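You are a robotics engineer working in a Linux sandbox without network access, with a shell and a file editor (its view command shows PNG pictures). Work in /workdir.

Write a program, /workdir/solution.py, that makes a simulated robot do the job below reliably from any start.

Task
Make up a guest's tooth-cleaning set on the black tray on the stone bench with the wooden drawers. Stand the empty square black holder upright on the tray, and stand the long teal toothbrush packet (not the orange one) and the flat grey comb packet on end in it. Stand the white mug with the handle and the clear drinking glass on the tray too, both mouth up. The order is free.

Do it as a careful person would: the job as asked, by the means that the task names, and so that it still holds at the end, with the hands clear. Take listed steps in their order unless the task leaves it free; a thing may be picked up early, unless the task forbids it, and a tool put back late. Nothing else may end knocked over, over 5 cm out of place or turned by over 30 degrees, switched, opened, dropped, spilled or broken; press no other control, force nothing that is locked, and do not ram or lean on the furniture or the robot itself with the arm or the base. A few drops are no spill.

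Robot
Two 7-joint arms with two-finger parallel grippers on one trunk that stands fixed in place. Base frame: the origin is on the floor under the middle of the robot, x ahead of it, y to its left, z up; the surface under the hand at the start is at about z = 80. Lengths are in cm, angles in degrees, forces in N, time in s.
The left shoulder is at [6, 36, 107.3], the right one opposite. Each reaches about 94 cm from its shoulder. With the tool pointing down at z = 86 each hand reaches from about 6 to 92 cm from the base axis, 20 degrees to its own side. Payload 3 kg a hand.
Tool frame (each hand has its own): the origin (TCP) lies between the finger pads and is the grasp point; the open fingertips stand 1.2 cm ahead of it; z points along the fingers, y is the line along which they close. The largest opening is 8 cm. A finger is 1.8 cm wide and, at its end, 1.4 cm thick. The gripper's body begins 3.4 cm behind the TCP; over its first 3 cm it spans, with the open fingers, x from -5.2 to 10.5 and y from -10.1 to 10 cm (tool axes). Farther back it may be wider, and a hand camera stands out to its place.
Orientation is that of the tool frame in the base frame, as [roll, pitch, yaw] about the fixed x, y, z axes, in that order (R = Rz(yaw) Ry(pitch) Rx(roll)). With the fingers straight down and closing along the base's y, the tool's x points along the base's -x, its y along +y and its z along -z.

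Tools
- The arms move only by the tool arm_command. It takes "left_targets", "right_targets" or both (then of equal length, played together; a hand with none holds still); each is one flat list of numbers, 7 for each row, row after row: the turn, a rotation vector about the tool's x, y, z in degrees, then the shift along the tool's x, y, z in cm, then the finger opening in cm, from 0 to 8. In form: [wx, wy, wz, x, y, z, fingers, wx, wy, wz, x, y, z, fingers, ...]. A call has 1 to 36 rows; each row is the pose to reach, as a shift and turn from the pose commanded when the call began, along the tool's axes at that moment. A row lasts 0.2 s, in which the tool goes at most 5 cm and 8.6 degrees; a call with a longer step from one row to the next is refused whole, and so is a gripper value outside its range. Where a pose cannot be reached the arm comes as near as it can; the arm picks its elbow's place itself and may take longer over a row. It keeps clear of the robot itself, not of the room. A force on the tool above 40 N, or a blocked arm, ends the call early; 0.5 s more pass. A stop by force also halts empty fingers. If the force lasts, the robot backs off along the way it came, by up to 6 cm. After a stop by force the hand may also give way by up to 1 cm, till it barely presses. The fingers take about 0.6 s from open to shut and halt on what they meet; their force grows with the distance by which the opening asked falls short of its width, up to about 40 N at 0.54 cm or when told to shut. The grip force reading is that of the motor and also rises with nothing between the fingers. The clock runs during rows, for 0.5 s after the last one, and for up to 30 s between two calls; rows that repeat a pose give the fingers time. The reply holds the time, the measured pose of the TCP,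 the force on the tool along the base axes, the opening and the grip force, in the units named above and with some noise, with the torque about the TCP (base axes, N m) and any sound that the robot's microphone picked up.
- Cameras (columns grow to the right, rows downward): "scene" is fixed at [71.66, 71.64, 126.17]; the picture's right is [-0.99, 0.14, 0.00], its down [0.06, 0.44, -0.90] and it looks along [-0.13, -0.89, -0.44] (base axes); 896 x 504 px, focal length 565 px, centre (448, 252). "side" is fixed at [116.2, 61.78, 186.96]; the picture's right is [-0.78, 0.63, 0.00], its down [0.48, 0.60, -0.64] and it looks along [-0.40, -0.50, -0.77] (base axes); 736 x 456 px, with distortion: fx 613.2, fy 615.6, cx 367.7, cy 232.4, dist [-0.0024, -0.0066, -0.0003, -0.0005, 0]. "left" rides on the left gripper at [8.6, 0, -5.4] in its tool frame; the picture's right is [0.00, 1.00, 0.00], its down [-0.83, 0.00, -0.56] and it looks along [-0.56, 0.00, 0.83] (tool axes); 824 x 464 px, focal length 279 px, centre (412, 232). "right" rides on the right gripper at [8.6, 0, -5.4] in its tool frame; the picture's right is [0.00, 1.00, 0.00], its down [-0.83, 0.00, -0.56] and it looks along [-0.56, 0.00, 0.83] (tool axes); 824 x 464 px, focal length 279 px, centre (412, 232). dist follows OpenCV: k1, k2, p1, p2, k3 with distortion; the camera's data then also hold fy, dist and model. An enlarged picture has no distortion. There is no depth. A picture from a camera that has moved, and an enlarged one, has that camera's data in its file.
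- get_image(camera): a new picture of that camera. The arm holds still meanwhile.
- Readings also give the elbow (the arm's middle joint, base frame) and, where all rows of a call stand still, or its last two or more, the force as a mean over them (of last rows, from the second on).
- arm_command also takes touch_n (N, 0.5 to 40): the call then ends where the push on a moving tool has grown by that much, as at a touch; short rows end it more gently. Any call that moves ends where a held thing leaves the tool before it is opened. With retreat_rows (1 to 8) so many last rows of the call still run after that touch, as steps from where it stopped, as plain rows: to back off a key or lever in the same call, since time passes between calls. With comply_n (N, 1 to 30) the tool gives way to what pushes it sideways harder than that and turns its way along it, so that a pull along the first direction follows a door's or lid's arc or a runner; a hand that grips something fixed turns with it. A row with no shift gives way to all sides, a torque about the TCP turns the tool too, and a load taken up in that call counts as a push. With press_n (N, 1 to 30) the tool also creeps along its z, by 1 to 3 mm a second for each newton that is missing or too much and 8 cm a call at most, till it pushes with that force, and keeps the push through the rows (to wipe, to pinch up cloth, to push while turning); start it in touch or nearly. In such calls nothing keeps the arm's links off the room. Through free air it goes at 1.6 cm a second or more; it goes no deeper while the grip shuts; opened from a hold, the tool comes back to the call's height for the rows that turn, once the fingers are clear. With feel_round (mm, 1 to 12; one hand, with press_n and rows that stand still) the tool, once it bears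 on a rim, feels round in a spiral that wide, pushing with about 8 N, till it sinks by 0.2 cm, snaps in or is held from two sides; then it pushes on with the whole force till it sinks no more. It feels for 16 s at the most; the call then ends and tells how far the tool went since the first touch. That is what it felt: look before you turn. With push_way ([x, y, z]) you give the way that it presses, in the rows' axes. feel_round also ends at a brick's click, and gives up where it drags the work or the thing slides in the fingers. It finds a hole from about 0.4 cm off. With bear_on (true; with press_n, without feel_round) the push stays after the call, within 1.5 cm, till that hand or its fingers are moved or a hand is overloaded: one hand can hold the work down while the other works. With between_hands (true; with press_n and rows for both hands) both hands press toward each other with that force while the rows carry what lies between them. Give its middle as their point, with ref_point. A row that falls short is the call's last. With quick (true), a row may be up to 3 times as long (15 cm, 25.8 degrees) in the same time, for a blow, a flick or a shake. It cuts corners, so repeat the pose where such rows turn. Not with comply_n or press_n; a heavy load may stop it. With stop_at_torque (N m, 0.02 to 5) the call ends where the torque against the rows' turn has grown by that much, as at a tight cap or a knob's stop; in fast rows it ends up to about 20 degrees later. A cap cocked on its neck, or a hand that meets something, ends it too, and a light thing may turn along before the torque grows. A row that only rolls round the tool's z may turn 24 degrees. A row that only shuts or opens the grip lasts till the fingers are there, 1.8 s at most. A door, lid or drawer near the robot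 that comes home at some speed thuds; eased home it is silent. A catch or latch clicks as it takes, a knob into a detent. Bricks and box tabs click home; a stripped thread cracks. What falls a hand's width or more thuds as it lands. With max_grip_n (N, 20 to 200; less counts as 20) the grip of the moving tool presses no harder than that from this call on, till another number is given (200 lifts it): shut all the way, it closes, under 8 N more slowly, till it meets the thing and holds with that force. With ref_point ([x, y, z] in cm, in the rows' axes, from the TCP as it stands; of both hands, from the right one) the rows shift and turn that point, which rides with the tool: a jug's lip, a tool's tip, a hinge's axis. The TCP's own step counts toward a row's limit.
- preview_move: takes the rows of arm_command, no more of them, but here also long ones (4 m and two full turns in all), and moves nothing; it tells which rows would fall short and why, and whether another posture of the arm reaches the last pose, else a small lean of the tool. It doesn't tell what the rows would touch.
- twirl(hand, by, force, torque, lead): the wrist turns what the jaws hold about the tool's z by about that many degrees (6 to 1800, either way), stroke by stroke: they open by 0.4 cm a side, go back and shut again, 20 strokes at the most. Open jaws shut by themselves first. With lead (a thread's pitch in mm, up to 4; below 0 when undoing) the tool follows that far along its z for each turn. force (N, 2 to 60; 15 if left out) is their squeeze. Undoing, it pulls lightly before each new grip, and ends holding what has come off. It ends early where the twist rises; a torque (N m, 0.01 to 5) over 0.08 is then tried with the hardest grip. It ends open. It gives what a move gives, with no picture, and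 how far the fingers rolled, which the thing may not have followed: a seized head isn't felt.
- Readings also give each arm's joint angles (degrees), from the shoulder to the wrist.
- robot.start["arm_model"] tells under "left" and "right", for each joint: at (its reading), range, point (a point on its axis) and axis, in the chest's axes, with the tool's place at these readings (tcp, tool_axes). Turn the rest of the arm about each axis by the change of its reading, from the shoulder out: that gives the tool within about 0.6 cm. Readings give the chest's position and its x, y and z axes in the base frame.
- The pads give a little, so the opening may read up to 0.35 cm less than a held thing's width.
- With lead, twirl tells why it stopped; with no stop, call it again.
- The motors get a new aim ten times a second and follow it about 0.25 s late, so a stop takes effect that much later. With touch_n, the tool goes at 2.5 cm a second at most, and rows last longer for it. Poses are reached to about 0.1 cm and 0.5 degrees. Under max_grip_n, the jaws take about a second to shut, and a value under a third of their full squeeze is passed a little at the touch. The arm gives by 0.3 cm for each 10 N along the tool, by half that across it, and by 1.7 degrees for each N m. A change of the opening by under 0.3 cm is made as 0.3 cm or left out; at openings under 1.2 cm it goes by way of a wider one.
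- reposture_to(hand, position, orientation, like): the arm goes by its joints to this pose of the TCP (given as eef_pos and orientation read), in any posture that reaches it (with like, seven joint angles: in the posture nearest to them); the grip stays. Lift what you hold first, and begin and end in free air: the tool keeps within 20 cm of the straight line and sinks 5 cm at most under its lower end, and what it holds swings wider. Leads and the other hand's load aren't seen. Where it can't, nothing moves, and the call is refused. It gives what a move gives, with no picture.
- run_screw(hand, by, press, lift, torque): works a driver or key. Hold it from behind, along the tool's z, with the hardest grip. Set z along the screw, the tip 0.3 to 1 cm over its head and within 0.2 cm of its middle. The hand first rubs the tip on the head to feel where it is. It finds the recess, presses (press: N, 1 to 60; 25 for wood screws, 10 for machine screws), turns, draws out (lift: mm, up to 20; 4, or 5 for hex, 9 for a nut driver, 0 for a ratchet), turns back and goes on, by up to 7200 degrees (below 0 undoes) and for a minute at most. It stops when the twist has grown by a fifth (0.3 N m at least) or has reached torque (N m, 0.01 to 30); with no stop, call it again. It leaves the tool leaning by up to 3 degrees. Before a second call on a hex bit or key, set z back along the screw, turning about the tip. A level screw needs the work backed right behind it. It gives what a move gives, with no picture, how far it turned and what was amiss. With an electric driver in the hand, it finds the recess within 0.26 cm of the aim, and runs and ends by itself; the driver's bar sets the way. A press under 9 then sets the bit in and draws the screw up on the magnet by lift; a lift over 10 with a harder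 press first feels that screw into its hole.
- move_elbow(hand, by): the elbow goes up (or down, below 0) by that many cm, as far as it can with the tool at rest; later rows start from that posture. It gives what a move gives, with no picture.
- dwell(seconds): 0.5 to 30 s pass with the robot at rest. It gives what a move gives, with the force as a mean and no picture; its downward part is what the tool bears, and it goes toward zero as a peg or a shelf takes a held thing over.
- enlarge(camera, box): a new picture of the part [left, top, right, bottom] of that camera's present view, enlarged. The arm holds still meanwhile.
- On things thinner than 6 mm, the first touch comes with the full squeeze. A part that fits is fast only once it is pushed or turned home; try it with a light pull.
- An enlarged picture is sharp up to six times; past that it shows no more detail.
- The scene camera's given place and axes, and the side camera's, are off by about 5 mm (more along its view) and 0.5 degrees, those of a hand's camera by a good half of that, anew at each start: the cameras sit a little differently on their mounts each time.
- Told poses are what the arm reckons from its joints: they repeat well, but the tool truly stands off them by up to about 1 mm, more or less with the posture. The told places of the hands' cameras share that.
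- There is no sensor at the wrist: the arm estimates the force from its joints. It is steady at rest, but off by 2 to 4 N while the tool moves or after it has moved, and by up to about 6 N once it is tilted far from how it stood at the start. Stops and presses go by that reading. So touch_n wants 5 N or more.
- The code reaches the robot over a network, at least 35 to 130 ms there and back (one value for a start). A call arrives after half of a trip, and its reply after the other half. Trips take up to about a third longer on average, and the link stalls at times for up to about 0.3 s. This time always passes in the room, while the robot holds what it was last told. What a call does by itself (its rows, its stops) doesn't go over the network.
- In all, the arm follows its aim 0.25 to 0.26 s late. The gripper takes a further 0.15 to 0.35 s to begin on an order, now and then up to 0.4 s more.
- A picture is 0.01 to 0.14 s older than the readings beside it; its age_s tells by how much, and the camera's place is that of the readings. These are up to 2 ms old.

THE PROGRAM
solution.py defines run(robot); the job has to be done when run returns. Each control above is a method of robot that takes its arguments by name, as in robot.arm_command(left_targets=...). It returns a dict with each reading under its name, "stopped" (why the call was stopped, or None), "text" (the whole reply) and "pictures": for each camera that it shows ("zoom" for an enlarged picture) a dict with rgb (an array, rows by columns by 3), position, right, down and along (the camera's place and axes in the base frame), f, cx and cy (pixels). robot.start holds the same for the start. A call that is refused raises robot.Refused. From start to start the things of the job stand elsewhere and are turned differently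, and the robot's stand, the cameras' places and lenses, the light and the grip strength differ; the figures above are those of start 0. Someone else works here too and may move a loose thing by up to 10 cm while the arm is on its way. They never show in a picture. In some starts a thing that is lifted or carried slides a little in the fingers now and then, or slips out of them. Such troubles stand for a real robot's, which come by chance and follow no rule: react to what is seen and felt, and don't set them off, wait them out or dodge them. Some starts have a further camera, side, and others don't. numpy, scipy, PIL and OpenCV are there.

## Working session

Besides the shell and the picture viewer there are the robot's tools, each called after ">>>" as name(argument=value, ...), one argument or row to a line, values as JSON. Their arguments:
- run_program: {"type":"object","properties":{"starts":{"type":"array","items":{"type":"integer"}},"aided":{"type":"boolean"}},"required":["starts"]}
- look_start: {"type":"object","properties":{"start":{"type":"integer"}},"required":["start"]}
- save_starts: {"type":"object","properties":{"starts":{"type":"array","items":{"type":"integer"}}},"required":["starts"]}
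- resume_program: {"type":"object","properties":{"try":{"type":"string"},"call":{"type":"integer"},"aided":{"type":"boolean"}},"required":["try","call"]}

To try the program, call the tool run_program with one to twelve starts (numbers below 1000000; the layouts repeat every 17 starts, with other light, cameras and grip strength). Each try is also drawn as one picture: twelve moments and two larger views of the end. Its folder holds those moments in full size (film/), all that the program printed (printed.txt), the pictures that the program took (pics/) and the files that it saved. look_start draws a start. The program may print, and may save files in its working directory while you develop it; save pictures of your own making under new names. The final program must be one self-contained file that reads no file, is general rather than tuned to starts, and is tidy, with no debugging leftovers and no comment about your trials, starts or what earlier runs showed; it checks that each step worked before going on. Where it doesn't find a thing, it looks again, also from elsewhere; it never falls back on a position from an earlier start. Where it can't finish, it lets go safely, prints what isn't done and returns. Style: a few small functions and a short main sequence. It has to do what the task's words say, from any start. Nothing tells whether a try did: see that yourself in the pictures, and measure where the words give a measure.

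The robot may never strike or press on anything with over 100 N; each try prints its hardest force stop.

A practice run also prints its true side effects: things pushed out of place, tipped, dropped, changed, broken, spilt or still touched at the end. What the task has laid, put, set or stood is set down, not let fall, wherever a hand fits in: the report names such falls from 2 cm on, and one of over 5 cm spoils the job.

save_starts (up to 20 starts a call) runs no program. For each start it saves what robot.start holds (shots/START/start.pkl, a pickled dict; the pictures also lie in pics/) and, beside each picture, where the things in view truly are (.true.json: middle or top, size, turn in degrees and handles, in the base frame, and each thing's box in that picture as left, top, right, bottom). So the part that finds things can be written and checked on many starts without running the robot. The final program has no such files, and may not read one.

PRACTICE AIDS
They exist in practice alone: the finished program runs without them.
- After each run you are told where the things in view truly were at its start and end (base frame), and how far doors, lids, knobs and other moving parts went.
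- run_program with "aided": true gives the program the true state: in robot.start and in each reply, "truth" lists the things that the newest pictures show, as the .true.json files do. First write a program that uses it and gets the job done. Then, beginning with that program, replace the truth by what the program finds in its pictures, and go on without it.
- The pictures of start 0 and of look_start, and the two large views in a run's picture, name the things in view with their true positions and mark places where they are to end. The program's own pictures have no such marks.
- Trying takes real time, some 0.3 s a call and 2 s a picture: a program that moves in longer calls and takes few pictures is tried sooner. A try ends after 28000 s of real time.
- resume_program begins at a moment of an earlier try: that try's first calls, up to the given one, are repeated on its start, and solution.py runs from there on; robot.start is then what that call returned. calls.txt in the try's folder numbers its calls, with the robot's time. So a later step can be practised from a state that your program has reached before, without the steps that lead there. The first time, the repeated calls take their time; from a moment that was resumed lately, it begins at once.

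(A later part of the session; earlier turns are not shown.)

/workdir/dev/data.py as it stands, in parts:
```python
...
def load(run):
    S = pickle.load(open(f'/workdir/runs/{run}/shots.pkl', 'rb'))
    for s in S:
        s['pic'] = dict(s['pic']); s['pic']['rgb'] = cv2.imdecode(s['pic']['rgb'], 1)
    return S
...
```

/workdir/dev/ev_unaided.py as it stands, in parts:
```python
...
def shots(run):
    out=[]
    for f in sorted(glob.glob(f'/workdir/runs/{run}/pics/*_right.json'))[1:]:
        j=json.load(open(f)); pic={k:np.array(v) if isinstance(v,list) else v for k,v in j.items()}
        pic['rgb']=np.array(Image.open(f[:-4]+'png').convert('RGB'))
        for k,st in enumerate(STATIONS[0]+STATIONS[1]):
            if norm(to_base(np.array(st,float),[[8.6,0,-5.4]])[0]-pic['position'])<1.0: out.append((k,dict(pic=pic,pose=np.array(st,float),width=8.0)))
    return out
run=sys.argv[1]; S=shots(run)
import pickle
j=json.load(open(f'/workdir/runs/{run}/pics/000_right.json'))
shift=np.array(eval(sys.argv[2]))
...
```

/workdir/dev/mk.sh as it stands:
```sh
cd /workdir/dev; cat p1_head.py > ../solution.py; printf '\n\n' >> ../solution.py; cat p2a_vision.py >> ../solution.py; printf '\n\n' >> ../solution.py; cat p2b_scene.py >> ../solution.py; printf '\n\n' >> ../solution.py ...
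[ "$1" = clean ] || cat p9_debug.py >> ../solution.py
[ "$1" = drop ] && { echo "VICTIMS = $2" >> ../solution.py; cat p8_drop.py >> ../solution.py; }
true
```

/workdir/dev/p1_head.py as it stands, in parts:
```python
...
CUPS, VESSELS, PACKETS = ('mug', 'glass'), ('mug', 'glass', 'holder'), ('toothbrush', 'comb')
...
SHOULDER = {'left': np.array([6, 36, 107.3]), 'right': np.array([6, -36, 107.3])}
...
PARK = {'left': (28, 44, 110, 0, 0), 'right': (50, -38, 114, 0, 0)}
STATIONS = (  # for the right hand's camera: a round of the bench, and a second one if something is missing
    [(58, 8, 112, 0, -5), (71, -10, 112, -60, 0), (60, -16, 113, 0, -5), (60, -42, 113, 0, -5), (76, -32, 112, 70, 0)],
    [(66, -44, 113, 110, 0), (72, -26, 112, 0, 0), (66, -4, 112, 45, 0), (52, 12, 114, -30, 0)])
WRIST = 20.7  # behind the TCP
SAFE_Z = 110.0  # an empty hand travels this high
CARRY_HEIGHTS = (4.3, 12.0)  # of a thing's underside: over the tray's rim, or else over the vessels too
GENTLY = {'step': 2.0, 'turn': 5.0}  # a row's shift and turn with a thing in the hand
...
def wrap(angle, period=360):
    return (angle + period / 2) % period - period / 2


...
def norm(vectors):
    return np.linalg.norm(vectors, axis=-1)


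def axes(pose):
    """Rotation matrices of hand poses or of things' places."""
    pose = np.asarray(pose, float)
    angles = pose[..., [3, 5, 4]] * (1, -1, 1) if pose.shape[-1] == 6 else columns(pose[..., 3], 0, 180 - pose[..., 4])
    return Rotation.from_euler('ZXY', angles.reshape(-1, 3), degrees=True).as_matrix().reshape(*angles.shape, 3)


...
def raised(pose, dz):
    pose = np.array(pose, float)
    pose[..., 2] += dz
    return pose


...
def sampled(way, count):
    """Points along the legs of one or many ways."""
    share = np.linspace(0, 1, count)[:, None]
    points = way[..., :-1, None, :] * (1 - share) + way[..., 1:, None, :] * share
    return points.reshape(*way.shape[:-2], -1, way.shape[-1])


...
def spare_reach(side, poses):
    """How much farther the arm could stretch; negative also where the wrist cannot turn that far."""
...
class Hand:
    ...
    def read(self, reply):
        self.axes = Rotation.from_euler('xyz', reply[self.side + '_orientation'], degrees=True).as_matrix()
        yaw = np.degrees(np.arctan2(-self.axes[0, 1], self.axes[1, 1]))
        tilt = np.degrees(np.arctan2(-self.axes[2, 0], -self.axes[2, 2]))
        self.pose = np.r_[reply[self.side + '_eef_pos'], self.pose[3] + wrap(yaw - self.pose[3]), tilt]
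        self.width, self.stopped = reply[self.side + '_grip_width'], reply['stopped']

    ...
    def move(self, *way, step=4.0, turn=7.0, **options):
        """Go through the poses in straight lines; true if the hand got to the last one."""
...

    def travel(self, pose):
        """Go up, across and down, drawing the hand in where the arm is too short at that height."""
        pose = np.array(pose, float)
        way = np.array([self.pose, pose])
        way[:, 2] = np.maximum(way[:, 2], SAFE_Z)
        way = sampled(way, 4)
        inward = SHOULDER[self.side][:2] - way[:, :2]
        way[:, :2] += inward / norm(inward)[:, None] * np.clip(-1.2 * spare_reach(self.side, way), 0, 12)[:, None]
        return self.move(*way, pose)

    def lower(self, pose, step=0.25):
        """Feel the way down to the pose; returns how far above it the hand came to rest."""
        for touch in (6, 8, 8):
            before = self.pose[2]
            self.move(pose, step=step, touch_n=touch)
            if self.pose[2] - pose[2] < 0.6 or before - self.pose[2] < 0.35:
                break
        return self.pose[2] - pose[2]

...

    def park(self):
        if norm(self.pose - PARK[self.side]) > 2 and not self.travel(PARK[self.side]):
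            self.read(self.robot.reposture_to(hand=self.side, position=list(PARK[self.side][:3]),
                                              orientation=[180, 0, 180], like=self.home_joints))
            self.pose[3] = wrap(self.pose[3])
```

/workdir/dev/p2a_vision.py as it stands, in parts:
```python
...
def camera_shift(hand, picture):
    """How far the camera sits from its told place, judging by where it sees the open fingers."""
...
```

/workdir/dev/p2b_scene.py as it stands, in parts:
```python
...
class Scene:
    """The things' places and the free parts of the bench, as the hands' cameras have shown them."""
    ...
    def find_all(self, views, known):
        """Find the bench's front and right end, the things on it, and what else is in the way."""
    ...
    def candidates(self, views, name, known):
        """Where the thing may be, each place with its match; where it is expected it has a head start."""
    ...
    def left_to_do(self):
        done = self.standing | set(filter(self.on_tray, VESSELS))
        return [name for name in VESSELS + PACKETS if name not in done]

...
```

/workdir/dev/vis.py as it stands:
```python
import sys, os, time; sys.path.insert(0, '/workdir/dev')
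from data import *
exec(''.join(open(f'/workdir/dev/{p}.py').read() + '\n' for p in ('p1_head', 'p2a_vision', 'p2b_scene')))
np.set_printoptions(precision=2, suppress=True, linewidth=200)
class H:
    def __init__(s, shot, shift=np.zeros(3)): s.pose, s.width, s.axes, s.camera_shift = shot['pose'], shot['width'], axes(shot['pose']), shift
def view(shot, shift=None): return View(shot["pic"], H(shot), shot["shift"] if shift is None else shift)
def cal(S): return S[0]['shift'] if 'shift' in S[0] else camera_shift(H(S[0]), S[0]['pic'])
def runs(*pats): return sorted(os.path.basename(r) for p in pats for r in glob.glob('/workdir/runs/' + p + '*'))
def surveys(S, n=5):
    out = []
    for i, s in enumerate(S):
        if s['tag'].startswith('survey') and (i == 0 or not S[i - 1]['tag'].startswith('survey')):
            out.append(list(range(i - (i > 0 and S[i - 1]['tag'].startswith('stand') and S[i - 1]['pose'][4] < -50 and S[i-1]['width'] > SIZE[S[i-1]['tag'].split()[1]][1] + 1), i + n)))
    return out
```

>>> run_program(
  starts=[3000,3001,3002,3003,3004,3005,3006,3007,3008,3009,3010,3011],
)

```text
start 3000: the program ran to its end; ended at 313 s after 144 calls; force stops 0; side effects: none; picture: runs/030_start3000/film.png
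truly, at the start (base frame, cm): amenity holder middle [76.0, 8.0, 84.8], turned 180.0 degrees; amenity tray top [65.2, -30.9, 80.3], turned -22.0 degrees; toothbrush packet middle [68.0, 24.0, 80.7], turned -90.0 degrees; spare amenity holder top [76.0, 8.0, 80.4], turned 180.0 degrees; comb packet middle [65.0, 16.0, 80.3], turned -90.0 degrees; tooth mug middle [74.2, -4.0, 84.7], turned 180.0 degrees; tumbler middle [62.2, 3.7, 84.6], turned 13.0 degrees; amenity tray middle [65.2, -30.9, 80.9], turned -22.0 degrees; blue-banded cup's bag middle [89.0, -18.1, 84.8]; blue-banded cup middle [89.0, -18.0, 84.2], turned 30.0 degrees; shower cap packet middle [88.0, 30.5, 80.5]; spare soap pump middle [103.5, 9.1, 98.4], slid to -0.0 (shut 0.0, open 1.3); toothbrush packet middle [94.0, 17.0, 80.7], turned -88.0 degrees; comb drawer middle [73.6, -39.2, 66.5], slid to 0.0 (shut 0.0, open 38.0); green-banded cup's bag middle [90.0, -6.0, 84.8]; green-banded cup middle [90.0, -6.0, 84.2], turned 100.0 degrees
truly, at the end (base frame, cm): amenity holder middle [65.2, -22.8, 85.2], turned 169.0 degrees; amenity tray top [65.2, -30.9, 80.3], turned -22.0 degrees; toothbrush packet middle [64.7, -25.6, 92.2], turned -11.0 degrees; spare amenity holder top [65.2, -22.8, 80.8], turned 169.0 degrees; comb packet middle [65.7, -19.7, 90.3], turned -11.0 degrees; tooth mug middle [58.2, -36.0, 85.1], turned 100.0 degrees; tumbler middle [68.6, -32.9, 85.0], turned 16.0 degrees; amenity tray middle [65.2, -30.9, 80.9], turned -22.0 degrees
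truly, parts that move: spare soap pump slides from 0 (shut) to 13 (open) mm: -0 at the start, -0 to -0 on the way, -0 at the end; comb drawer slides from 0 (shut) to 380 (open) mm: 0 at the start, 0 to 0 on the way, 0 at the end; cup drawer slides from 0 (shut) to 380 (open) mm: 0 at the start, 0 to 0 on the way, 0 at the end; dental kit drawer slides from 0 (shut) to 380 (open) mm: 0 at the start, 0 to 0 on the way, 0 at the end; tissue drawer slides from 0 (shut) to 380 (open) mm: 0 at the start, 0 to 0 on the way, 0 at the end
The set is made up.

start 3001: the program ran to its end; ended at 379 s after 167 calls; force stops 0; side effects: none; picture: runs/030_start3001/film.png
truly, at the start (base frame, cm): amenity holder middle [74.2, 10.0, 84.8], turned -1.0 degrees; amenity tray top [66.4, -30.1, 80.3], turned 153.0 degrees; toothbrush packet middle [68.0, 29.0, 80.7], turned -90.0 degrees; comb packet middle [65.0, 21.0, 80.3], turned -90.0 degrees; tooth mug middle [73.4, -4.7, 84.7], turned -9.0 degrees; tumbler middle [63.4, 6.2, 84.6], turned 7.0 degrees; amenity tray middle [66.4, -30.1, 80.9], turned 153.0 degrees; shower cap packet middle [88.0, 35.5, 80.5]; toothbrush packet middle [94.0, 22.0, 80.7], turned -88.0 degrees; green-banded cup's bag middle [90.0, -1.0, 84.8]; green-banded cup middle [90.0, -1.0, 84.2], turned 100.0 degrees; cup drawer middle [73.6, 8.0, 66.5], slid to 0.0 (shut 0.0, open 38.0); blue-banded cup's bag middle [89.0, -13.1, 84.8]; blue-banded cup middle [89.0, -13.0, 84.2], turned 30.0 degrees
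truly, at the end (base frame, cm): amenity holder middle [67.1, -21.5, 85.2], turned -151.0 degrees; amenity tray top [66.4, -30.1, 80.3], turned 153.0 degrees; toothbrush packet middle [68.1, -24.1, 92.2], turned 29.0 degrees; spare amenity holder top [67.1, -21.5, 80.8], turned -151.0 degrees; comb packet middle [65.5, -18.7, 90.3], turned 29.0 degrees; tooth mug middle [60.9, -36.5, 85.1], turned -20.0 degrees; tumbler middle [69.5, -31.4, 85.0], turned 8.0 degrees; amenity tray middle [66.4, -30.1, 80.9], turned 153.0 degrees
truly, parts that move: cup drawer slides from 0 (shut) to 380 (open) mm: 0 at the start, 0 to 0 on the way, 0 at the end; comb drawer slides from 0 (shut) to 380 (open) mm: 0 at the start, 0 to 0 on the way, 0 at the end; spare soap pump slides from 0 (shut) to 13 (open) mm: -0 at the start, -0 to -0 on the way, -0 at the end; dental kit drawer slides from 0 (shut) to 380 (open) mm: 0 at the start, 0 to 0 on the way, 0 at the end; tissue drawer slides from 0 (shut) to 380 (open) mm: 0 at the start, 0 to 0 on the way, 0 at the end
The set is made up.

start 3002: the program ran to its end; ended at 415 s after 200 calls; force stops 0; side effects: none; picture: runs/030_start3002/film.png
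truly, at the start (base frame, cm): amenity holder middle [70.8, -1.2, 84.8], turned 179.0 degrees; amenity tray top [69.6, -43.9, 80.3], turned 113.0 degrees; toothbrush packet middle [68.0, 24.0, 80.7], turned -90.0 degrees; spare amenity holder top [70.8, -1.2, 80.4], turned 179.0 degrees; comb packet middle [60.0, 12.1, 80.3], turned -47.0 degrees; tooth mug middle [76.0, -20.9, 84.7], turned 23.0 degrees; tumbler middle [58.3, -17.8, 84.6], turned 148.0 degrees; amenity tray middle [69.6, -43.9, 80.9], turned 113.0 degrees
truly, at the end (base frame, cm): amenity holder middle [61.2, -44.8, 85.2], turned -170.0 degrees; amenity tray top [69.6, -43.9, 80.3], turned 113.0 degrees; toothbrush packet middle [61.4, -47.7, 92.2], turned 10.0 degrees; spare amenity holder top [61.2, -44.8, 80.8], turned -170.0 degrees; comb packet middle [60.6, -41.7, 90.2], turned 9.0 degrees; tooth mug middle [77.5, -38.2, 85.1], turned -38.0 degrees; tumbler middle [71.0, -47.0, 85.0], turned 148.0 degrees; amenity tray middle [69.6, -43.9, 80.9], turned 113.0 degrees
truly, parts that move: cup drawer slides from 0 (shut) to 380 (open) mm: 0 at the start, 0 to 0 on the way, 0 at the end; comb drawer slides from 0 (shut) to 380 (open) mm: 0 at the start, 0 to 0 on the way, 0 at the end; dental kit drawer slides from 0 (shut) to 380 (open) mm: 0 at the start, 0 to 0 on the way, 0 at the end; tissue drawer slides from 0 (shut) to 380 (open) mm: 0 at the start, 0 to 0 on the way, 0 at the end
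The set is made up.

start 3003: the program ran to its end; ended at 357 s after 164 calls; force stops 0; side effects: none; picture: runs/030_start3003/film.png
truly, at the start (base frame, cm): amenity holder middle [76.0, 8.0, 84.8], turned -180.0 degrees; amenity tray top [65.3, -48.7, 80.3], turned -109.0 degrees; toothbrush packet middle [68.6, 24.9, 80.7], turned -88.0 degrees; spare amenity holder top [76.0, 8.0, 80.4], turned -180.0 degrees; comb packet middle [65.0, 16.0, 80.3], turned -90.0 degrees; tooth mug middle [71.4, -8.4, 84.7], turned -100.0 degrees; tumbler middle [57.9, 1.6, 84.6], turned 12.0 degrees; amenity tray middle [65.3, -48.7, 80.9], turned -109.0 degrees
truly, at the end (base frame, cm): amenity holder middle [59.0, -43.3, 85.2], turned -169.0 degrees; amenity tray top [65.3, -48.7, 80.3], turned -109.0 degrees; toothbrush packet middle [59.6, -46.1, 92.2], turned 11.0 degrees; spare amenity holder top [59.0, -43.3, 80.8], turned -169.0 degrees; comb packet middle [58.6, -40.2, 90.3], turned 11.0 degrees; tooth mug middle [74.1, -49.5, 85.1], turned -103.0 degrees; tumbler middle [64.3, -52.5, 85.0], turned 13.0 degrees; amenity tray middle [65.3, -48.7, 80.9], turned -109.0 degrees
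truly, parts that move: comb drawer slides from 0 (shut) to 380 (open) mm: 0 at the start, 0 to 0 on the way, 0 at the end; cup drawer slides from 0 (shut) to 380 (open) mm: 0 at the start, 0 to 0 on the way, 0 at the end; spare soap pump slides from 0 (shut) to 13 (open) mm: -0 at the start, -0 to -0 on the way, -0 at the end; dental kit drawer slides from 0 (shut) to 380 (open) mm: 0 at the start, 0 to 0 on the way, 0 at the end; tissue drawer slides from 0 (shut) to 380 (open) mm: 0 at the start, 0 to 0 on the way, 0 at the end
The set is made up.

start 3004: the program ran to its end; ended at 324 s after 142 calls; force stops 0; side effects: none; picture: runs/030_start3004/film.png
truly, at the start (base frame, cm): amenity holder middle [76.0, 13.0, 84.8], turned 180.0 degrees; amenity tray top [66.3, -33.4, 80.3], turned -103.0 degrees; toothbrush packet middle [64.5, 26.7, 80.7], turned -91.0 degrees; spare amenity holder top [76.0, 13.0, 80.4], turned 180.0 degrees; comb packet middle [65.0, 21.0, 80.3], turned -90.0 degrees; tooth mug middle [74.2, 1.0, 84.7], turned 180.0 degrees; tumbler middle [70.9, -11.8, 84.6], turned -1.0 degrees; amenity tray middle [66.3, -33.4, 80.9], turned -103.0 degrees; shower cap packet middle [88.0, 35.5, 80.5]; toothbrush packet middle [94.0, 22.0, 80.7], turned -88.0 degrees; green-banded cup's bag middle [90.0, -1.0, 84.8]; green-banded cup middle [90.0, -1.0, 84.2], turned 100.0 degrees; comb drawer middle [73.6, -34.2, 66.5], slid to 0.0 (shut 0.0, open 38.0)
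truly, at the end (base frame, cm): amenity holder middle [59.2, -28.7, 85.2], turned -180.0 degrees; amenity tray top [66.3, -33.4, 80.3], turned -103.0 degrees; toothbrush packet middle [59.1, -31.6, 92.2], turned 0.0 degrees; spare amenity holder top [59.2, -28.7, 80.8], turned -180.0 degrees; comb packet middle [59.1, -25.6, 90.3], turned 0.0 degrees; tooth mug middle [63.5, -37.5, 85.1], turned -176.0 degrees; tumbler middle [75.4, -32.4, 85.0], turned -4.0 degrees; amenity tray middle [66.3, -33.4, 80.9], turned -103.0 degrees
truly, parts that move: comb drawer slides from 0 (shut) to 380 (open) mm: 0 at the start, 0 to 0 on the way, 0 at the end; spare soap pump slides from 0 (shut) to 13 (open) mm: -0 at the start, -0 to -0 on the way, -0 at the end; cup drawer slides from 0 (shut) to 380 (open) mm: 0 at the start, 0 to 0 on the way, 0 at the end; dental kit drawer slides from 0 (shut) to 380 (open) mm: 0 at the start, 0 to 0 on the way, 0 at the end; tissue drawer slides from 0 (shut) to 380 (open) mm: 0 at the start, 0 to 0 on the way, 0 at the end
The set is made up.

start 3005: the program ran to its end; ended at 319 s after 142 calls; force stops 0; side effects: none; picture: runs/030_start3005/film.png
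truly, at the start (base frame, cm): amenity holder middle [76.0, 3.0, 84.8], turned 180.0 degrees; amenity tray top [69.4, -48.3, 80.3], turned 64.0 degrees; toothbrush packet middle [68.0, 19.0, 80.7], turned -90.0 degrees; spare amenity holder top [76.0, 3.0, 80.4], turned 180.0 degrees; comb packet middle [65.0, 11.0, 80.3], turned -90.0 degrees; tooth mug middle [74.2, -9.0, 84.7], turned 180.0 degrees; tumbler middle [59.3, -3.0, 84.6], turned -62.0 degrees; amenity tray middle [69.4, -48.3, 80.9], turned 64.0 degrees
truly, at the end (base frame, cm): amenity holder middle [63.1, -41.7, 85.2], turned -140.0 degrees; amenity tray top [69.4, -48.3, 80.3], turned 64.0 degrees; toothbrush packet middle [64.7, -44.1, 92.2], turned 40.0 degrees; spare amenity holder top [63.1, -41.7, 80.8], turned -140.0 degrees; comb packet middle [61.0, -39.4, 90.3], turned 40.0 degrees; tooth mug middle [76.5, -48.5, 85.1], turned 163.0 degrees; tumbler middle [67.5, -51.1, 85.0], turned -64.0 degrees; amenity tray middle [69.4, -48.3, 80.9], turned 64.0 degrees
truly, parts that move: comb drawer slides from 0 (shut) to 380 (open) mm: 0 at the start, 0 to 0 on the way, 0 at the end; cup drawer slides from 0 (shut) to 380 (open) mm: 0 at the start, 0 to 0 on the way, 0 at the end; spare soap pump slides from 0 (shut) to 13 (open) mm: -0 at the start, -0 to -0 on the way, -0 at the end; dental kit drawer slides from 0 (shut) to 380 (open) mm: 0 at the start, 0 to 0 on the way, 0 at the end; tissue drawer slides from 0 (shut) to 380 (open) mm: 0 at the start, 0 to 0 on the way, 0 at the end
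The set is made up.

start 3006: the program ran to its end; ended at 413 s after 183 calls; force stops 0; side effects: none; picture: runs/030_start3006/film.png
truly, at the start (base frame, cm): amenity holder middle [76.0, 13.0, 84.8], turned 180.0 degrees; amenity tray top [65.2, -27.2, 80.3], turned -162.0 degrees; toothbrush packet middle [68.0, 29.0, 80.7], turned -90.0 degrees; spare amenity holder top [76.0, 13.0, 80.4], turned 180.0 degrees; comb packet middle [65.0, 21.0, 80.3], turned -90.0 degrees; tooth mug middle [72.9, -0.2, 84.7], turned -77.0 degrees; tumbler middle [59.1, -2.8, 84.6], turned 84.0 degrees; amenity tray middle [65.2, -27.2, 80.9], turned -162.0 degrees; blue-banded cup's bag middle [89.0, -13.1, 84.8]; blue-banded cup middle [89.0, -13.0, 84.2], turned 30.0 degrees; shower cap packet middle [88.0, 35.5, 80.5]; green-banded cup middle [90.0, -1.0, 84.2], turned 100.0 degrees; green-banded cup's bag middle [90.0, -1.0, 84.8]; toothbrush packet middle [94.0, 22.0, 80.7], turned -88.0 degrees; cup drawer middle [73.6, 8.0, 66.5], slid to 0.0 (shut 0.0, open 38.0); comb drawer middle [73.6, -34.2, 66.5], slid to 0.0 (shut 0.0, open 38.0)
truly, at the end (base frame, cm): amenity holder middle [59.8, -20.3, 85.2], turned -160.0 degrees; amenity tray top [65.2, -27.2, 80.3], turned -162.0 degrees; toothbrush packet middle [60.5, -23.1, 92.2], turned 20.0 degrees; spare amenity holder top [59.8, -20.3, 80.8], turned -160.0 degrees; comb packet middle [58.6, -17.4, 90.3], turned 21.0 degrees; tooth mug middle [68.9, -27.4, 85.1], turned -70.0 degrees; tumbler middle [64.4, -36.6, 85.0], turned 84.0 degrees; amenity tray middle [65.2, -27.2, 80.9], turned -162.0 degrees
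truly, parts that move: cup drawer slides from 0 (shut) to 380 (open) mm: 0 at the start, 0 to 0 on the way, 0 at the end; comb drawer slides from 0 (shut) to 380 (open) mm: 0 at the start, 0 to 0 on the way, 0 at the end; spare soap pump slides from 0 (shut) to 13 (open) mm: -0 at the start, -0 to -0 on the way, -0 at the end; dental kit drawer slides from 0 (shut) to 380 (open) mm: 0 at the start, 0 to 0 on the way, 0 at the end; tissue drawer slides from 0 (shut) to 380 (open) mm: 0 at the start, 0 to 0 on the way, 0 at the end
The set is made up.

start 3007: the program ran to its end; ended at 372 s after 168 calls; force stops 0; side effects: none; picture: runs/030_start3007/film.png
truly, at the start (base frame, cm): amenity holder middle [81.0, 13.0, 84.8], turned 180.0 degrees; amenity tray top [76.7, -34.2, 80.3], turned 111.0 degrees; toothbrush packet middle [73.0, 29.0, 80.7], turned -90.0 degrees; spare amenity holder top [81.0, 13.0, 80.4], turned 180.0 degrees; comb packet middle [66.5, 21.1, 80.3], turned -85.0 degrees; tooth mug middle [79.2, 1.0, 84.7], turned 180.0 degrees; tumbler middle [64.3, 3.5, 84.6], turned -42.0 degrees; amenity tray middle [76.7, -34.2, 80.9], turned 111.0 degrees
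truly, at the end (base frame, cm): amenity holder middle [68.1, -34.5, 85.2], turned -150.0 degrees; amenity tray top [76.7, -34.2, 80.3], turned 111.0 degrees; toothbrush packet middle [69.1, -37.2, 92.2], turned -151.0 degrees; spare amenity holder top [68.1, -34.5, 80.8], turned -150.0 degrees; comb packet middle [66.4, -31.9, 90.3], turned 32.0 degrees; tooth mug middle [81.6, -28.4, 85.1], turned -178.0 degrees; tumbler middle [78.0, -38.4, 85.0], turned -40.0 degrees; amenity tray middle [76.7, -34.2, 80.9], turned 111.0 degrees
truly, parts that move: comb drawer slides from 0 (shut) to 380 (open) mm: 0 at the start, 0 to 0 on the way, 0 at the end; cup drawer slides from 0 (shut) to 380 (open) mm: 0 at the start, 0 to 0 on the way, 0 at the end; spare soap pump slides from 0 (shut) to 13 (open) mm: -0 at the start, -0 to -0 on the way, -0 at the end; dental kit drawer slides from 0 (shut) to 380 (open) mm: 0 at the start, 0 to 0 on the way, 0 at the end; tissue drawer slides from 0 (shut) to 380 (open) mm: 0 at the start, 0 to 0 on the way, 0 at the end
The set is made up.

start 3008: the program ran to its end; ended at 326 s after 146 calls; force stops 0; side effects: none; picture: runs/030_start3008/film.png
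truly, at the start (base frame, cm): amenity holder middle [76.0, 3.0, 84.8], turned -180.0 degrees; amenity tray top [71.8, -47.7, 80.3], turned -117.0 degrees; toothbrush packet middle [68.0, 19.0, 80.7], turned -90.0 degrees; comb packet middle [65.0, 11.0, 80.3], turned -90.0 degrees; tooth mug middle [74.2, -9.0, 84.7], turned 180.0 degrees; tumbler middle [61.3, 0.8, 84.6], turned 104.0 degrees; shower cap packet middle [88.0, 25.5, 80.5]; amenity tray middle [71.8, -47.7, 80.9], turned -117.0 degrees
truly, at the end (base frame, cm): amenity holder middle [66.0, -41.3, 85.2], turned -139.0 degrees; amenity tray top [71.8, -47.7, 80.3], turned -117.0 degrees; toothbrush packet middle [67.6, -43.6, 92.2], turned 41.0 degrees; spare amenity holder top [66.0, -41.3, 80.8], turned -139.0 degrees; comb packet middle [63.9, -38.9, 90.3], turned 41.0 degrees; tooth mug middle [79.0, -48.0, 85.1], turned 163.0 degrees; tumbler middle [69.8, -50.4, 85.0], turned 103.0 degrees; amenity tray middle [71.8, -47.7, 80.9], turned -117.0 degrees
truly, parts that move: comb drawer slides from 0 (shut) to 380 (open) mm: 0 at the start, 0 to 0 on the way, 0 at the end; cup drawer slides from 0 (shut) to 380 (open) mm: 0 at the start, 0 to 0 on the way, 0 at the end; spare soap pump slides from 0 (shut) to 13 (open) mm: -0 at the start, -0 to -0 on the way, -0 at the end; dental kit drawer slides from 0 (shut) to 380 (open) mm: 0 at the start, 0 to 0 on the way, 0 at the end; tissue drawer slides from 0 (shut) to 380 (open) mm: 0 at the start, 0 to 0 on the way, 0 at the end
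The set is made up.

start 3009: the program ran to its end; ended at 430 s after 202 calls; force stops 0; side effects: none; picture: runs/030_start3009/film.png
truly, at the start (base frame, cm): amenity holder middle [81.0, 8.0, 84.8], turned -180.0 degrees; amenity tray top [76.3, -47.1, 80.3], turned -41.0 degrees; toothbrush packet middle [73.0, 24.0, 80.7], turned -90.0 degrees; spare amenity holder top [81.0, 8.0, 80.4], turned -180.0 degrees; comb packet middle [70.0, 16.0, 80.3], turned -90.0 degrees; tooth mug middle [80.4, -12.4, 84.7], turned 15.0 degrees; tumbler middle [62.8, -2.3, 84.6], turned 54.0 degrees; amenity tray middle [76.3, -47.1, 80.9], turned -41.0 degrees; green-banded cup's bag middle [95.0, -5.9, 84.8]; green-banded cup middle [95.0, -6.0, 84.2], turned 100.0 degrees; cup drawer middle [78.6, 3.0, 66.5], slid to 0.0 (shut 0.0, open 38.0); shower cap packet middle [93.0, 30.5, 80.5]; toothbrush packet middle [99.0, 17.0, 80.7], turned -88.0 degrees
truly, at the end (base frame, cm): amenity holder middle [79.1, -38.9, 85.2], turned 140.0 degrees; amenity tray top [76.3, -47.1, 80.3], turned -41.0 degrees; toothbrush packet middle [81.5, -41.4, 92.2], turned -130.0 degrees; spare amenity holder top [79.1, -38.9, 80.8], turned 140.0 degrees; comb packet middle [76.3, -36.7, 90.3], turned 50.0 degrees; tooth mug middle [68.8, -50.1, 85.1], turned 48.0 degrees; tumbler middle [78.6, -49.1, 85.0], turned 51.0 degrees; amenity tray middle [76.3, -47.1, 80.9], turned -41.0 degrees
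truly, parts that move: cup drawer slides from 0 (shut) to 380 (open) mm: 0 at the start, 0 to 0 on the way, 0 at the end; spare soap pump slides from 0 (shut) to 13 (open) mm: -0 at the start, -0 to -0 on the way, -0 at the end; comb drawer slides from 0 (shut) to 380 (open) mm: 0 at the start, 0 to 0 on the way, 0 at the end; dental kit drawer slides from 0 (shut) to 380 (open) mm: 0 at the start, 0 to 0 on the way, 0 at the end; tissue drawer slides from 0 (shut) to 380 (open) mm: 0 at the start, 0 to 0 on the way, 0 at the end
Not done: holder

start 3010: the program ran to its end; ended at 405 s after 182 calls; force stops 0; side effects: none; picture: runs/030_start3010/film.png
truly, at the start (base frame, cm): amenity holder middle [76.0, 13.0, 84.8], turned 180.0 degrees; amenity tray top [74.3, -38.3, 80.3], turned -68.0 degrees; toothbrush packet middle [68.0, 29.0, 80.7], turned -90.0 degrees; spare amenity holder top [76.0, 13.0, 80.4], turned 180.0 degrees; comb packet middle [65.0, 21.0, 80.3], turned -90.0 degrees; tooth mug middle [71.6, -9.6, 84.7], turned 4.0 degrees; tumbler middle [61.2, 7.0, 84.6], turned -151.0 degrees; shower cap packet middle [88.0, 35.5, 80.5]; amenity tray middle [74.3, -38.3, 80.9], turned -68.0 degrees; toothbrush packet middle [94.0, 22.0, 80.7], turned -88.0 degrees; spare soap pump middle [103.5, 14.1, 98.4], slid to -0.0 (shut 0.0, open 1.3); green-banded cup's bag middle [90.0, -1.0, 84.8]; green-banded cup middle [90.0, -1.0, 84.2], turned 100.0 degrees; pump collar middle [104.0, 14.0, 88.5], turned -85.0 degrees
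truly, at the end (base frame, cm): amenity holder middle [65.8, -39.1, 85.2], turned -151.0 degrees; amenity tray top [74.3, -38.3, 80.3], turned -68.0 degrees; toothbrush packet middle [67.2, -41.6, 92.2], turned -151.0 degrees; spare amenity holder top [65.8, -39.1, 80.8], turned -151.0 degrees; comb packet middle [64.0, -36.5, 90.3], turned 28.0 degrees; tooth mug middle [81.8, -33.2, 85.1], turned -38.0 degrees; tumbler middle [75.4, -42.2, 85.0], turned -154.0 degrees; amenity tray middle [74.3, -38.3, 80.9], turned -68.0 degrees
truly, parts that move: spare soap pump slides from 0 (shut) to 13 (open) mm: -0 at the start, -0 to -0 on the way, -0 at the end; comb drawer slides from 0 (shut) to 380 (open) mm: 0 at the start, 0 to 0 on the way, 0 at the end; cup drawer slides from 0 (shut) to 380 (open) mm: 0 at the start, 0 to 0 on the way, 0 at the end; dental kit drawer slides from 0 (shut) to 380 (open) mm: 0 at the start, 0 to 0 on the way, 0 at the end; tissue drawer slides from 0 (shut) to 380 (open) mm: 0 at the start, 0 to 0 on the way, 0 at the end
The set is made up.

start 3011: the program ran to its end; ended at 543 s after 242 calls; force stops 0; side effects: none; picture: runs/030_start3011/film.png
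truly, at the start (base frame, cm): amenity holder middle [76.0, 3.0, 84.8], turned -180.0 degrees; amenity tray top [64.7, -28.7, 80.3], turned 84.0 degrees; toothbrush packet middle [68.0, 19.0, 80.7], turned -90.0 degrees; spare amenity holder top [76.0, 3.0, 80.4], turned -180.0 degrees; comb packet middle [65.0, 13.5, 80.3], turned 90.0 degrees; tooth mug middle [74.2, -9.0, 84.7], turned 180.0 degrees; tumbler middle [61.6, 0.4, 84.6], turned 72.0 degrees; amenity tray middle [64.7, -28.7, 80.9], turned 84.0 degrees
truly, at the end (base frame, cm): amenity holder middle [57.0, -24.8, 85.2], turned -161.0 degrees; amenity tray top [64.7, -28.7, 80.3], turned 84.0 degrees; toothbrush packet middle [57.8, -27.7, 92.2], turned 19.0 degrees; spare amenity holder top [57.0, -24.8, 80.8], turned -161.0 degrees; comb packet middle [55.8, -21.9, 90.3], turned -161.0 degrees; tooth mug middle [71.4, -26.4, 85.1], turned -179.0 degrees; tumbler middle [63.8, -32.2, 85.0], turned -156.0 degrees; amenity tray middle [64.7, -28.7, 80.9], turned 84.0 degrees
truly, parts that move: cup drawer slides from 0 (shut) to 380 (open) mm: 0 at the start, 0 to 0 on the way, 0 at the end; spare soap pump slides from 0 (shut) to 13 (open) mm: -0 at the start, -0 to -0 on the way, -0 at the end; comb drawer slides from 0 (shut) to 380 (open) mm: 0 at the start, 0 to 0 on the way, 0 at the end; dental kit drawer slides from 0 (shut) to 380 (open) mm: 0 at the start, 0 to 0 on the way, 0 at the end; tissue drawer slides from 0 (shut) to 380 (open) mm: 0 at the start, 0 to 0 on the way, 0 at the end
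The set is made up.
```

```bash
cd /workdir; cat > dev/calls.py <<'EOF'
import sys
for r in sys.argv[1:]:
    t0=0;o=[]
    for l in open(f'/workdir/runs/{r}/calls.txt'):
        p=l.split()
        if len(p)<4: continue
        t=float(p[1]); o.append('|' if p[3]=='get_image' else (f'\n{p[0]}:' if t-t0>9 else '')+f'{t-t0:.1f}' + ('' if p[3]=='arm_command' else p[3])); t0=t
    print(r,' '.join(o).replace('| 2.9 ','').replace('| 2.8 ','')); print()
EOF
python3 dev/calls.py 030_start3002 030_start3009 030_start3011
cd dev; cat > ev_last.py <<'EOF'
src=open('/workdir/dev/ev_unaided.py').read()
exec(src[:src.index("run=sys.argv[1]")])
run=sys.argv[1]; S=shots(run)
j=json.load(open(f'/workdir/runs/{run}/pics/000_right.json')); pic={k:np.array(v) if isinstance(v,list) else v for k,v in j.items()}
pic['rgb']=np.array(Image.open(f'/workdir/runs/{run}/pics/000_right.png').convert('RGB'))
pose=np.array([0,0,0,0,0.]); pose[:3]=pic['position']-axes(pose)@[8.6,0,-5.4]
shift=camera_shift(H(dict(pose=pose,width=8.0)),pic); print('shift',shift)
groups=[]
for k,s in S:
    if k==0: groups.append([])
    groups[-1].append(s)
sc=Scene({}); sc.attempts.update(PACKETS)
for g in groups[int(sys.argv[2]):]:
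    V=[view(s,shift) for s in g]; known=sc.places
    sc.find_all(V,known)
    print(len(V),sc.left_to_do(),'holder',sc.places.get('holder'))
    c=sorted(sc.candidates(V,'holder',known),key=lambda c:-c[1])
    for lean_ in (False,True):
        x=[x for x in c if x[0][4:].any()==lean_][:1]
        for p,s in x: print('    ',p,round(s,3))
EOF
export OMP_NUM_THREADS=1; timeout 500 python3 ev_last.py 030_start3009 -4
```

```text
030_start3002 2.5 3.3 | 3.5 | 
12:11.8 | 1.2 | 1.0 1.1 3.3 | 3.4 | 
28:11.6 | 1.1 | 4.3 1.2 1.5 2.5 | 3.2 3.2 1.4 1.1 1.1 3.6 | 3.4 | 
52:10.8 | 1.2 | 4.6 1.1 1.6 2.7 | 2.4 | 4.3 1.5 1.2 4.3 | 3.4 | 
76:12.7 | 1.1 | 4.3 1.3 1.6 2.1 | 2.7 | 4.3 1.2 1.1 4.9 | 3.4 | 
100:12.4 | 1.1 | 4.4 1.1 1.5 3.8 | 2.3 | 4.5 1.1 1.2 4.8 | 3.5 | 
124:13.0 | 1.1 | 4.3 1.7 1.3 5.7 | 3.5 1.0 | 0.9 | 0.8 2.6 3.3 3.7 1.3 1.5 | 4.8 | 3.5 | 
155:14.0 | 1.1 | 0.9 1.2 3.5 | 3.6 | 
171:12.5 | 1.2 | 4.5 1.6 1.4 4.9 | 3.6 0.9 | 0.9 2.5 3.4 3.3 1.1 1.6 | 5.0 | 3.5 | 
200:13.0

030_start3009 3.9 3.8 | 3.0 | 3.5 | 
12:12.0 | 1.2 | 1.0 1.1 3.4 | 3.5 | 
28:13.4 | 1.2 | 4.5 1.2 1.6 3.3 | 4.5 1.2 1.2 5.5 | 3.4 | 
52:12.1 | 1.1 | 4.3 1.4 1.5 3.4 | 3.5 | 4.5 1.2 1.2 4.7 | 3.5 | 
76:12.4 | 1.1 | 4.4 1.2 1.5 4.0 | 2.3 | 4.5 1.2 1.1 4.8 | 3.5 | 
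100:12.4 4.8 | 1.1 | 4.5 1.7 1.6 4.5 4.2 1.1 1.2 5.8 3.5 | 3.5 | 
123:11.0 | 1.1 | 4.6 1.8 1.3 5.0 | 3.5 1.0 | 0.8 2.6 3.4 3.3 1.6 1.6 | 5.8 0.9 | 3.5 | 
153:15.0 | 1.2 | 4.6 1.6 1.4 6.0 2.1 | 2.6 0.9 | 0.9 2.8 3.3 3.4 1.2 1.4 | 1.5 | 1.1 | 1.1 | 1.1 | 1.1 | 
183:10.3 | 1.1 | 1.1 | 1.1 | 
191:15.6 | 1.1 | 1.0 | 1.1 | 1.0 | 7.8 4.8reposture_to

030_start3011 3.9 3.4 | 3.4 | 
12:12.3 | 1.2 | 4.5 1.4 1.6 1.4 | 2.6 | 4.0 1.6 1.2 4.2 | 3.5 | 
36:13.5 4.6 | 1.1 | 4.3 1.2 1.5 2.0 4.5 1.2 1.1 5.5 3.4 | 3.5 | 
59:13.8 4.5 | 1.2 | 4.5 1.4 1.5 2.0 4.6 1.0 1.2 4.8 3.3 | 3.0 | 3.1 | 3.5 | 
82:14.4 4.6 | 1.2 | 4.3 1.2 1.5 1.8 1.8 1.7 1.6 1.4 1.2 5.1 3.4 | 3.0 | 3.5 | 
107:14.0 5.2 | 1.1 | 4.6 1.3 1.6 1.8 3.7 1.5 1.1 1.2 4.8 3.5 | 3.5 | 
131:14.9 | 1.1 | 4.6 1.1 1.6 2.6 | 4.3 | 4.5 1.1 1.2 4.3 | 3.6 | 
155:12.1 | 1.1 | 4.6 1.1 1.6 2.8 | 2.3 | 4.5 1.1 1.2 5.5 | 3.4 | 
179:12.2 | 1.1 | 4.3 1.6 1.4 5.4 | 2.7 0.9 | 0.9 | 0.9 2.6 3.2 3.1 1.2 1.2 1.5 | 5.5 | 3.5 | 
211:13.8 | 1.1 | 4.6 1.6 1.4 5.0 | 3.6 1.0 | 0.8 | 0.9 2.8 3.1 3.5 1.2 1.6 | 5.7 | 3.5 | 
242:13.1

shift [ 0.31  0.44 -0.27]
5 ['holder', 'toothbrush', 'comb'] holder [81.05  7.66 84.85 -0.37  0.    0.  ]
     [ 81.1    7.67  84.85 179.35   0.     0.  ] 0.335
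     [ 64.12 -50.1   84.94  52.29   2.93  16.27] 0.027
5 ['toothbrush', 'comb'] holder [ 79.19 -39.38  85.25 139.75   0.     0.  ]
     [ 79.23 -39.39  85.25 140.11   0.     0.  ] 0.296
     [ 80.52 -38.55  86.16 140.44   5.36  18.13] 0.117
5 ['toothbrush', 'comb'] holder [ 79.18 -39.34  85.25 140.59   0.     0.  ]
     [ 79.23 -39.4   85.25 139.41   0.     0.  ] 0.365
     [ 79.84 -38.05  85.34 231.57  13.9    0.02] 0.17
5 ['comb'] holder [ 79.15 -39.28  85.25 140.07   0.     0.  ]
     [ 79.14 -39.26  85.25 140.27   0.     0.  ] 0.28
     [ 78.49 -39.22  85.41 121.37  16.44 -17.95] 0.11
```

```bash
cd /workdir; sed -n 168,178p runs/030_start3009/calls.txt; cat > solution.py <<'EOF'
def run(robot):
    s = robot.start
    print('\n'.join(l for l in s['text'].split('\n') if not l.startswith(('left', 'chest')))[:1500])
EOF
```

```text
168 371.3 s arm_command
169 374.7 s arm_command
170 375.9 s arm_command
171 377.3 s arm_command
172 377.3 s get_image
173 378.8 s arm_command
174 378.9 s get_image
175 380.0 s arm_command
176 380.0 s get_image
177 381.1 s arm_command
178 381.2 s get_image
```

>>> resume_program(
  try="030_start3009",
  call=175,
)

```text
start 3009: the program ran to its end; ended at 380 s after 0 calls; force stops 0; side effects: none; picture: runs/031_start3009/film.png
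truly, at the start (base frame, cm): amenity holder middle [81.0, 8.0, 84.8], turned -180.0 degrees; amenity tray top [76.3, -47.1, 80.3], turned -41.0 degrees; toothbrush packet middle [73.0, 24.0, 80.7], turned -90.0 degrees; spare amenity holder top [81.0, 8.0, 80.4], turned -180.0 degrees; comb packet middle [70.0, 16.0, 80.3], turned -90.0 degrees; tooth mug middle [80.4, -12.4, 84.7], turned 15.0 degrees; tumbler middle [62.8, -2.3, 84.6], turned 54.0 degrees; amenity tray middle [76.3, -47.1, 80.9], turned -41.0 degrees; green-banded cup's bag middle [95.0, -5.9, 84.8]; green-banded cup middle [95.0, -6.0, 84.2], turned 100.0 degrees; cup drawer middle [78.6, 3.0, 66.5], slid to 0.0 (shut 0.0, open 38.0); shower cap packet middle [93.0, 30.5, 80.5]; toothbrush packet middle [99.0, 17.0, 80.7], turned -88.0 degrees
truly, at the end (base frame, cm): amenity holder middle [79.1, -38.9, 85.2], turned 140.0 degrees; amenity tray top [76.3, -47.1, 80.3], turned -41.0 degrees; toothbrush packet middle [81.5, -41.4, 92.2], turned -130.0 degrees; spare amenity holder top [79.1, -38.9, 80.8], turned 140.0 degrees; comb packet middle [76.3, -36.7, 90.3], turned 50.0 degrees; tooth mug middle [68.8, -50.1, 85.1], turned 48.0 degrees; tumbler middle [78.6, -49.1, 85.0], turned 51.0 degrees; amenity tray middle [76.3, -47.1, 80.9], turned -41.0 degrees; blue-banded cup's bag middle [94.0, -18.0, 84.8]; blue-banded cup middle [94.0, -18.0, 84.2], turned 30.0 degrees; green-banded cup middle [95.0, -6.0, 84.2], turned 100.0 degrees; green-banded cup's bag middle [95.0, -5.9, 84.8]
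truly, parts that move: cup drawer slides from 0 (shut) to 380 (open) mm: 0 at the start, 0 to 0 on the way, 0 at the end; spare soap pump slides from 0 (shut) to 13 (open) mm: -0 at the start, -0 to -0 on the way, -0 at the end; comb drawer slides from 0 (shut) to 380 (open) mm: 0 at the start, 0 to 0 on the way, 0 at the end; dental kit drawer slides from 0 (shut) to 380 (open) mm: 0 at the start, 0 to 0 on the way, 0 at the end; tissue drawer slides from 0 (shut) to 380 (open) mm: 0 at the start, 0 to 0 on the way, 0 at the end
time_s: 380.0
right_eef_pos: [70.37, -31.11, 110.08]
right_orientation: [-179.7, -75.6, -44.5]
right_force: [-1.8, 0.8, 1.7]
right_moment: [0.19, 0.13, 0.15]
right_grip_width: 8.0
right_grip_force: 0.1
right_joint angles: [72.3, 74.8, -91.4, 87.6, -164.0, -32.5, 62.1]
right_elbow: [23.1, -9.52, 115.78]
right hand out of reach, approached as far as the arm can: row 2 (row 2: joint 5, 6 at its end (1 is at the shoulder); short by 0.6 cm and 6.0 degrees)
right joints allow a turn about the tool's z of: [60.0, -270.0]
```

```bash
cd /workdir; grep -h 'move failed' runs/01[5-9]*/log.txt runs/02*/log.txt | grep -v 'left the tool' | cut -c1-230 | tail -12; cd dev; python3 - <<'EOF'
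s=open('p1_head.py').read()
old=s[s.index("    def travel(self, pose):"):s.index("    def lower(self")]
new='''    def cross_to(self, pose):
        """Go up, across and down, drawing the hand in where the arm is too short at that height."""
        way = np.array([self.pose, pose])
        way[:, 2] = np.maximum(way[:, 2], SAFE_Z)
        way = sampled(way, 4)
        inward = SHOULDER[self.side][:2] - way[:, :2]
        way[:, :2] += inward / norm(inward)[:, None] * np.clip(-1.2 * spare_reach(self.side, way), 0, 12)[:, None]
        return self.move(*way, pose)

    def unwind(self):
        """Go high up and then, by the joints, back to the posture that the arm began in."""
        self.move(raised(self.pose, UNWIND_Z - self.pose[2]))
        try:
            self.read(self.robot.reposture_to(hand=self.side, position=[*PARK[self.side][:2], UNWIND_Z],
                                              orientation=[180, 0, 180], like=self.home_joints))
        except self.robot.Refused:
            return False
        self.pose[3] = wrap(self.pose[3])
        return True

    def travel(self, pose):
        """Take the empty hand to the pose, unwinding the arm if its joints come to their ends on the way."""
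        return self.cross_to(pose) or (not self.stopped and self.unwind() and self.cross_to(pose))

'''
s=s.replace(old,new)
old=s[s.index("    def park(self):"):]
s=s.replace(old,'''    def park(self):
        if norm(self.pose - PARK[self.side]) > 2:
            self.travel(PARK[self.side])
''')
s=s.replace("SAFE_Z = 110.0  # an empty hand travels this high\n","SAFE_Z, UNWIND_Z = 110.0, 122.0  # an empty hand travels this high, in straight lines and by the joints\n")
open('p1_head.py','w').write(s)
EOF
cat > p7_unwind_test.py <<'EOF'

def camera_shift(hand, picture): return np.zeros(3)
def run(robot):
    robot.start['pictures'].setdefault('right', None)
    h = Hand(robot, 'right'); h.home_joints = [0.1, -6.4, 0.3, 120.9, 0.0, 65.5, 0.4]; h.opening = 8.0
    _read = h.read
    def read(r):
        _read(r); print(round(r['time_s'], 1), h.pose.round(1), r['right_joint angles'], r['stopped'])
    h.read = read
    print(h.pose)
    for st in STATIONS[0][:2]: print('ok', h.travel(st))
    h.park()
    robot.start['pictures'].setdefault('left', None)
    l = Hand(robot, 'left'); l.home_joints = [17.5, -3.1, 5.1, 120.0, 0.3, 63.1, 22.4]
    l.travel((60, 15, 112, 60, 0)); print(l.unwind(), l.pose); l.park(); print(l.pose)
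EOF
sh mk.sh clean; cat p7_unwind_test.py >> ../solution.py
```

```text
   move failed right [57.64  5.2  86.79  9.12  5.7 ] [ 65.7 -21.9  99.5 110.  -76. ] dropped on purpose []
   move failed right [ 57.89  -7.52 108.99 124.12 -75.9 ] [ 57.3 -15.8 109.  119.6 -76. ] dropped on purpose []
   move failed right [ 69.08 -15.46  88.74  92.7    1.9 ] [ 70.4 -14.4 103.3 110.  -76. ] dropped on purpose []
   move failed right [58.26  0.73 88.33 18.8   0.4 ] [ 64.1 -21.7  99.5 125.  -76. ] dropped on purpose []
   move failed left [ 70.55   9.28  85.6  -43.5   -0.  ] [ 67.9  -6.   85.6 -89.9  -0.2] dropped on purpose []
   move failed right [ 62.43  -5.44  94.01  51.12 -23.2 ] [ 63.3 -19.2  99.5 125.  -76. ] dropped on purpose []
   move failed right [ 59.88  -5.35  99.5  110.   -75.9 ] [ 59.9  -5.4  99.5 110.  -76. ] dropped on purpose []
   move failed right [ 53.82 -41.42 100.65 166.71 -76.3 ] [ 53.8 -41.5  97.2 167.6 -76.8] None ['right hand out of reach, approached as far as the arm can: row 1 (row 1: joint 5 at its end (1 is at the shoulder); short by 0.5 cm a
   move failed right [ 54.1  -41.39 100.5  167.28 -75.7 ] [ 53.8 -41.5  97.2 167.6 -76.8] None ['right hand out of reach, approached as far as the arm can: row 4 (row 4: joint 5 at its end (1 is at the shoulder); short by 0.4 cm a
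   move failed right [ 53.95 -41.15  99.61 166.81 -75.3 ] [ 53.8 -41.5  97.2 167.6 -76.8] None ['right hand out of reach, approached as far as the arm can: row 5 (row 5: joint 5 at its end (1 is at the shoulder); short by 0.3 cm a
   move failed right [ 53.93 -41.07  99.25 166.81 -75.3 ] [ 53.8 -41.5  97.2 167.6 -76.8] None ['right hand out of reach, approached as far as the arm can: row 3 (row 3: joint 5 at its end (1 is at the shoulder); short by 0.4 cm a
   move failed right [ 59.48  -3.98 110.88  65.61 -45.6 ] [ 58.   8. 112.   0.  -5.] None ['right hand out of reach, approached as far as the arm can: row 13 (row 13: the arm is stretched; short by 0.5 cm and 3.0 degrees)']
```

>>> resume_program(
  try="030_start3009",
  call=172,
)

```text
start 3009: the program ran to its end; ended at 404 s after 10 calls; force stops 0; side effects: none; picture: runs/032_start3009/film.png
truly, at the start (base frame, cm): amenity holder middle [81.0, 8.0, 84.8], turned -180.0 degrees; amenity tray top [76.3, -47.1, 80.3], turned -41.0 degrees; toothbrush packet middle [73.0, 24.0, 80.7], turned -90.0 degrees; spare amenity holder top [81.0, 8.0, 80.4], turned -180.0 degrees; comb packet middle [70.0, 16.0, 80.3], turned -90.0 degrees; tooth mug middle [80.4, -12.4, 84.7], turned 15.0 degrees; tumbler middle [62.8, -2.3, 84.6], turned 54.0 degrees; amenity tray middle [76.3, -47.1, 80.9], turned -41.0 degrees; green-banded cup's bag middle [95.0, -5.9, 84.8]; green-banded cup middle [95.0, -6.0, 84.2], turned 100.0 degrees; cup drawer middle [78.6, 3.0, 66.5], slid to 0.0 (shut 0.0, open 38.0); shower cap packet middle [93.0, 30.5, 80.5]; toothbrush packet middle [99.0, 17.0, 80.7], turned -88.0 degrees
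truly, at the end (base frame, cm): amenity holder middle [79.1, -38.9, 85.2], turned 140.0 degrees; amenity tray top [76.3, -47.1, 80.3], turned -41.0 degrees; toothbrush packet middle [81.5, -41.4, 92.2], turned -130.0 degrees; spare amenity holder top [79.1, -38.9, 80.8], turned 140.0 degrees; comb packet middle [76.3, -36.7, 90.3], turned 50.0 degrees; tooth mug middle [68.8, -50.1, 85.1], turned 48.0 degrees; tumbler middle [78.6, -49.1, 85.0], turned 51.0 degrees; amenity tray middle [76.3, -47.1, 80.9], turned -41.0 degrees
truly, parts that move: cup drawer slides from 0 (shut) to 380 (open) mm: 0 at the start, 0 to 0 on the way, 0 at the end; spare soap pump slides from 0 (shut) to 13 (open) mm: -0 at the start, -0 to -0 on the way, -0 at the end; comb drawer slides from 0 (shut) to 380 (open) mm: 0 at the start, 0 to 0 on the way, 0 at the end; dental kit drawer slides from 0 (shut) to 380 (open) mm: 0 at the start, 0 to 0 on the way, 0 at the end; tissue drawer slides from 0 (shut) to 380 (open) mm: 0 at the start, 0 to 0 on the way, 0 at the end
[ 70.78 -32.34  99.06 140.3  -77.8 ]
378.8 [ 70.5 -31.2 110.1 136.2 -75.5] [72.3, 77.7, -95.4, 88.7, -154.4, -32.8, 54.4] None
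379.5 [ 70.4 -31.2 112.  136.1 -75.6] [72.0, 73.0, -92.5, 86.8, -163.8, -33.0, 59.8] None
385.7 [ 50. -38. 122.   0.  -0.] [-0.8, -21.5, -1.5, 119.3, -0.6, 82.2, -2.1] None
389.1 [ 58.    8.  112.   -0.2  -5.1] [23.5, 27.8, 21.6, 73.9, -6.3, 83.8, 44.2] None
ok True
391.8 [ 71.1 -10.  112.1 -59.7  -0. ] [16.5, 28.0, 7.4, 72.1, -3.6, 80.1, 83.4] None
ok True
394.7 [ 50.  -38.  114.    0.    0.2] [2.0, -21.3, -4.1, 130.9, -1.4, 70.2, -1.3] None
True [ 2.80400000e+01  4.40100000e+01  1.21960000e+02 -1.00000000e-01
  2.42658543e-20]
[ 27.92  43.89 110.04   0.    -0.  ]
```

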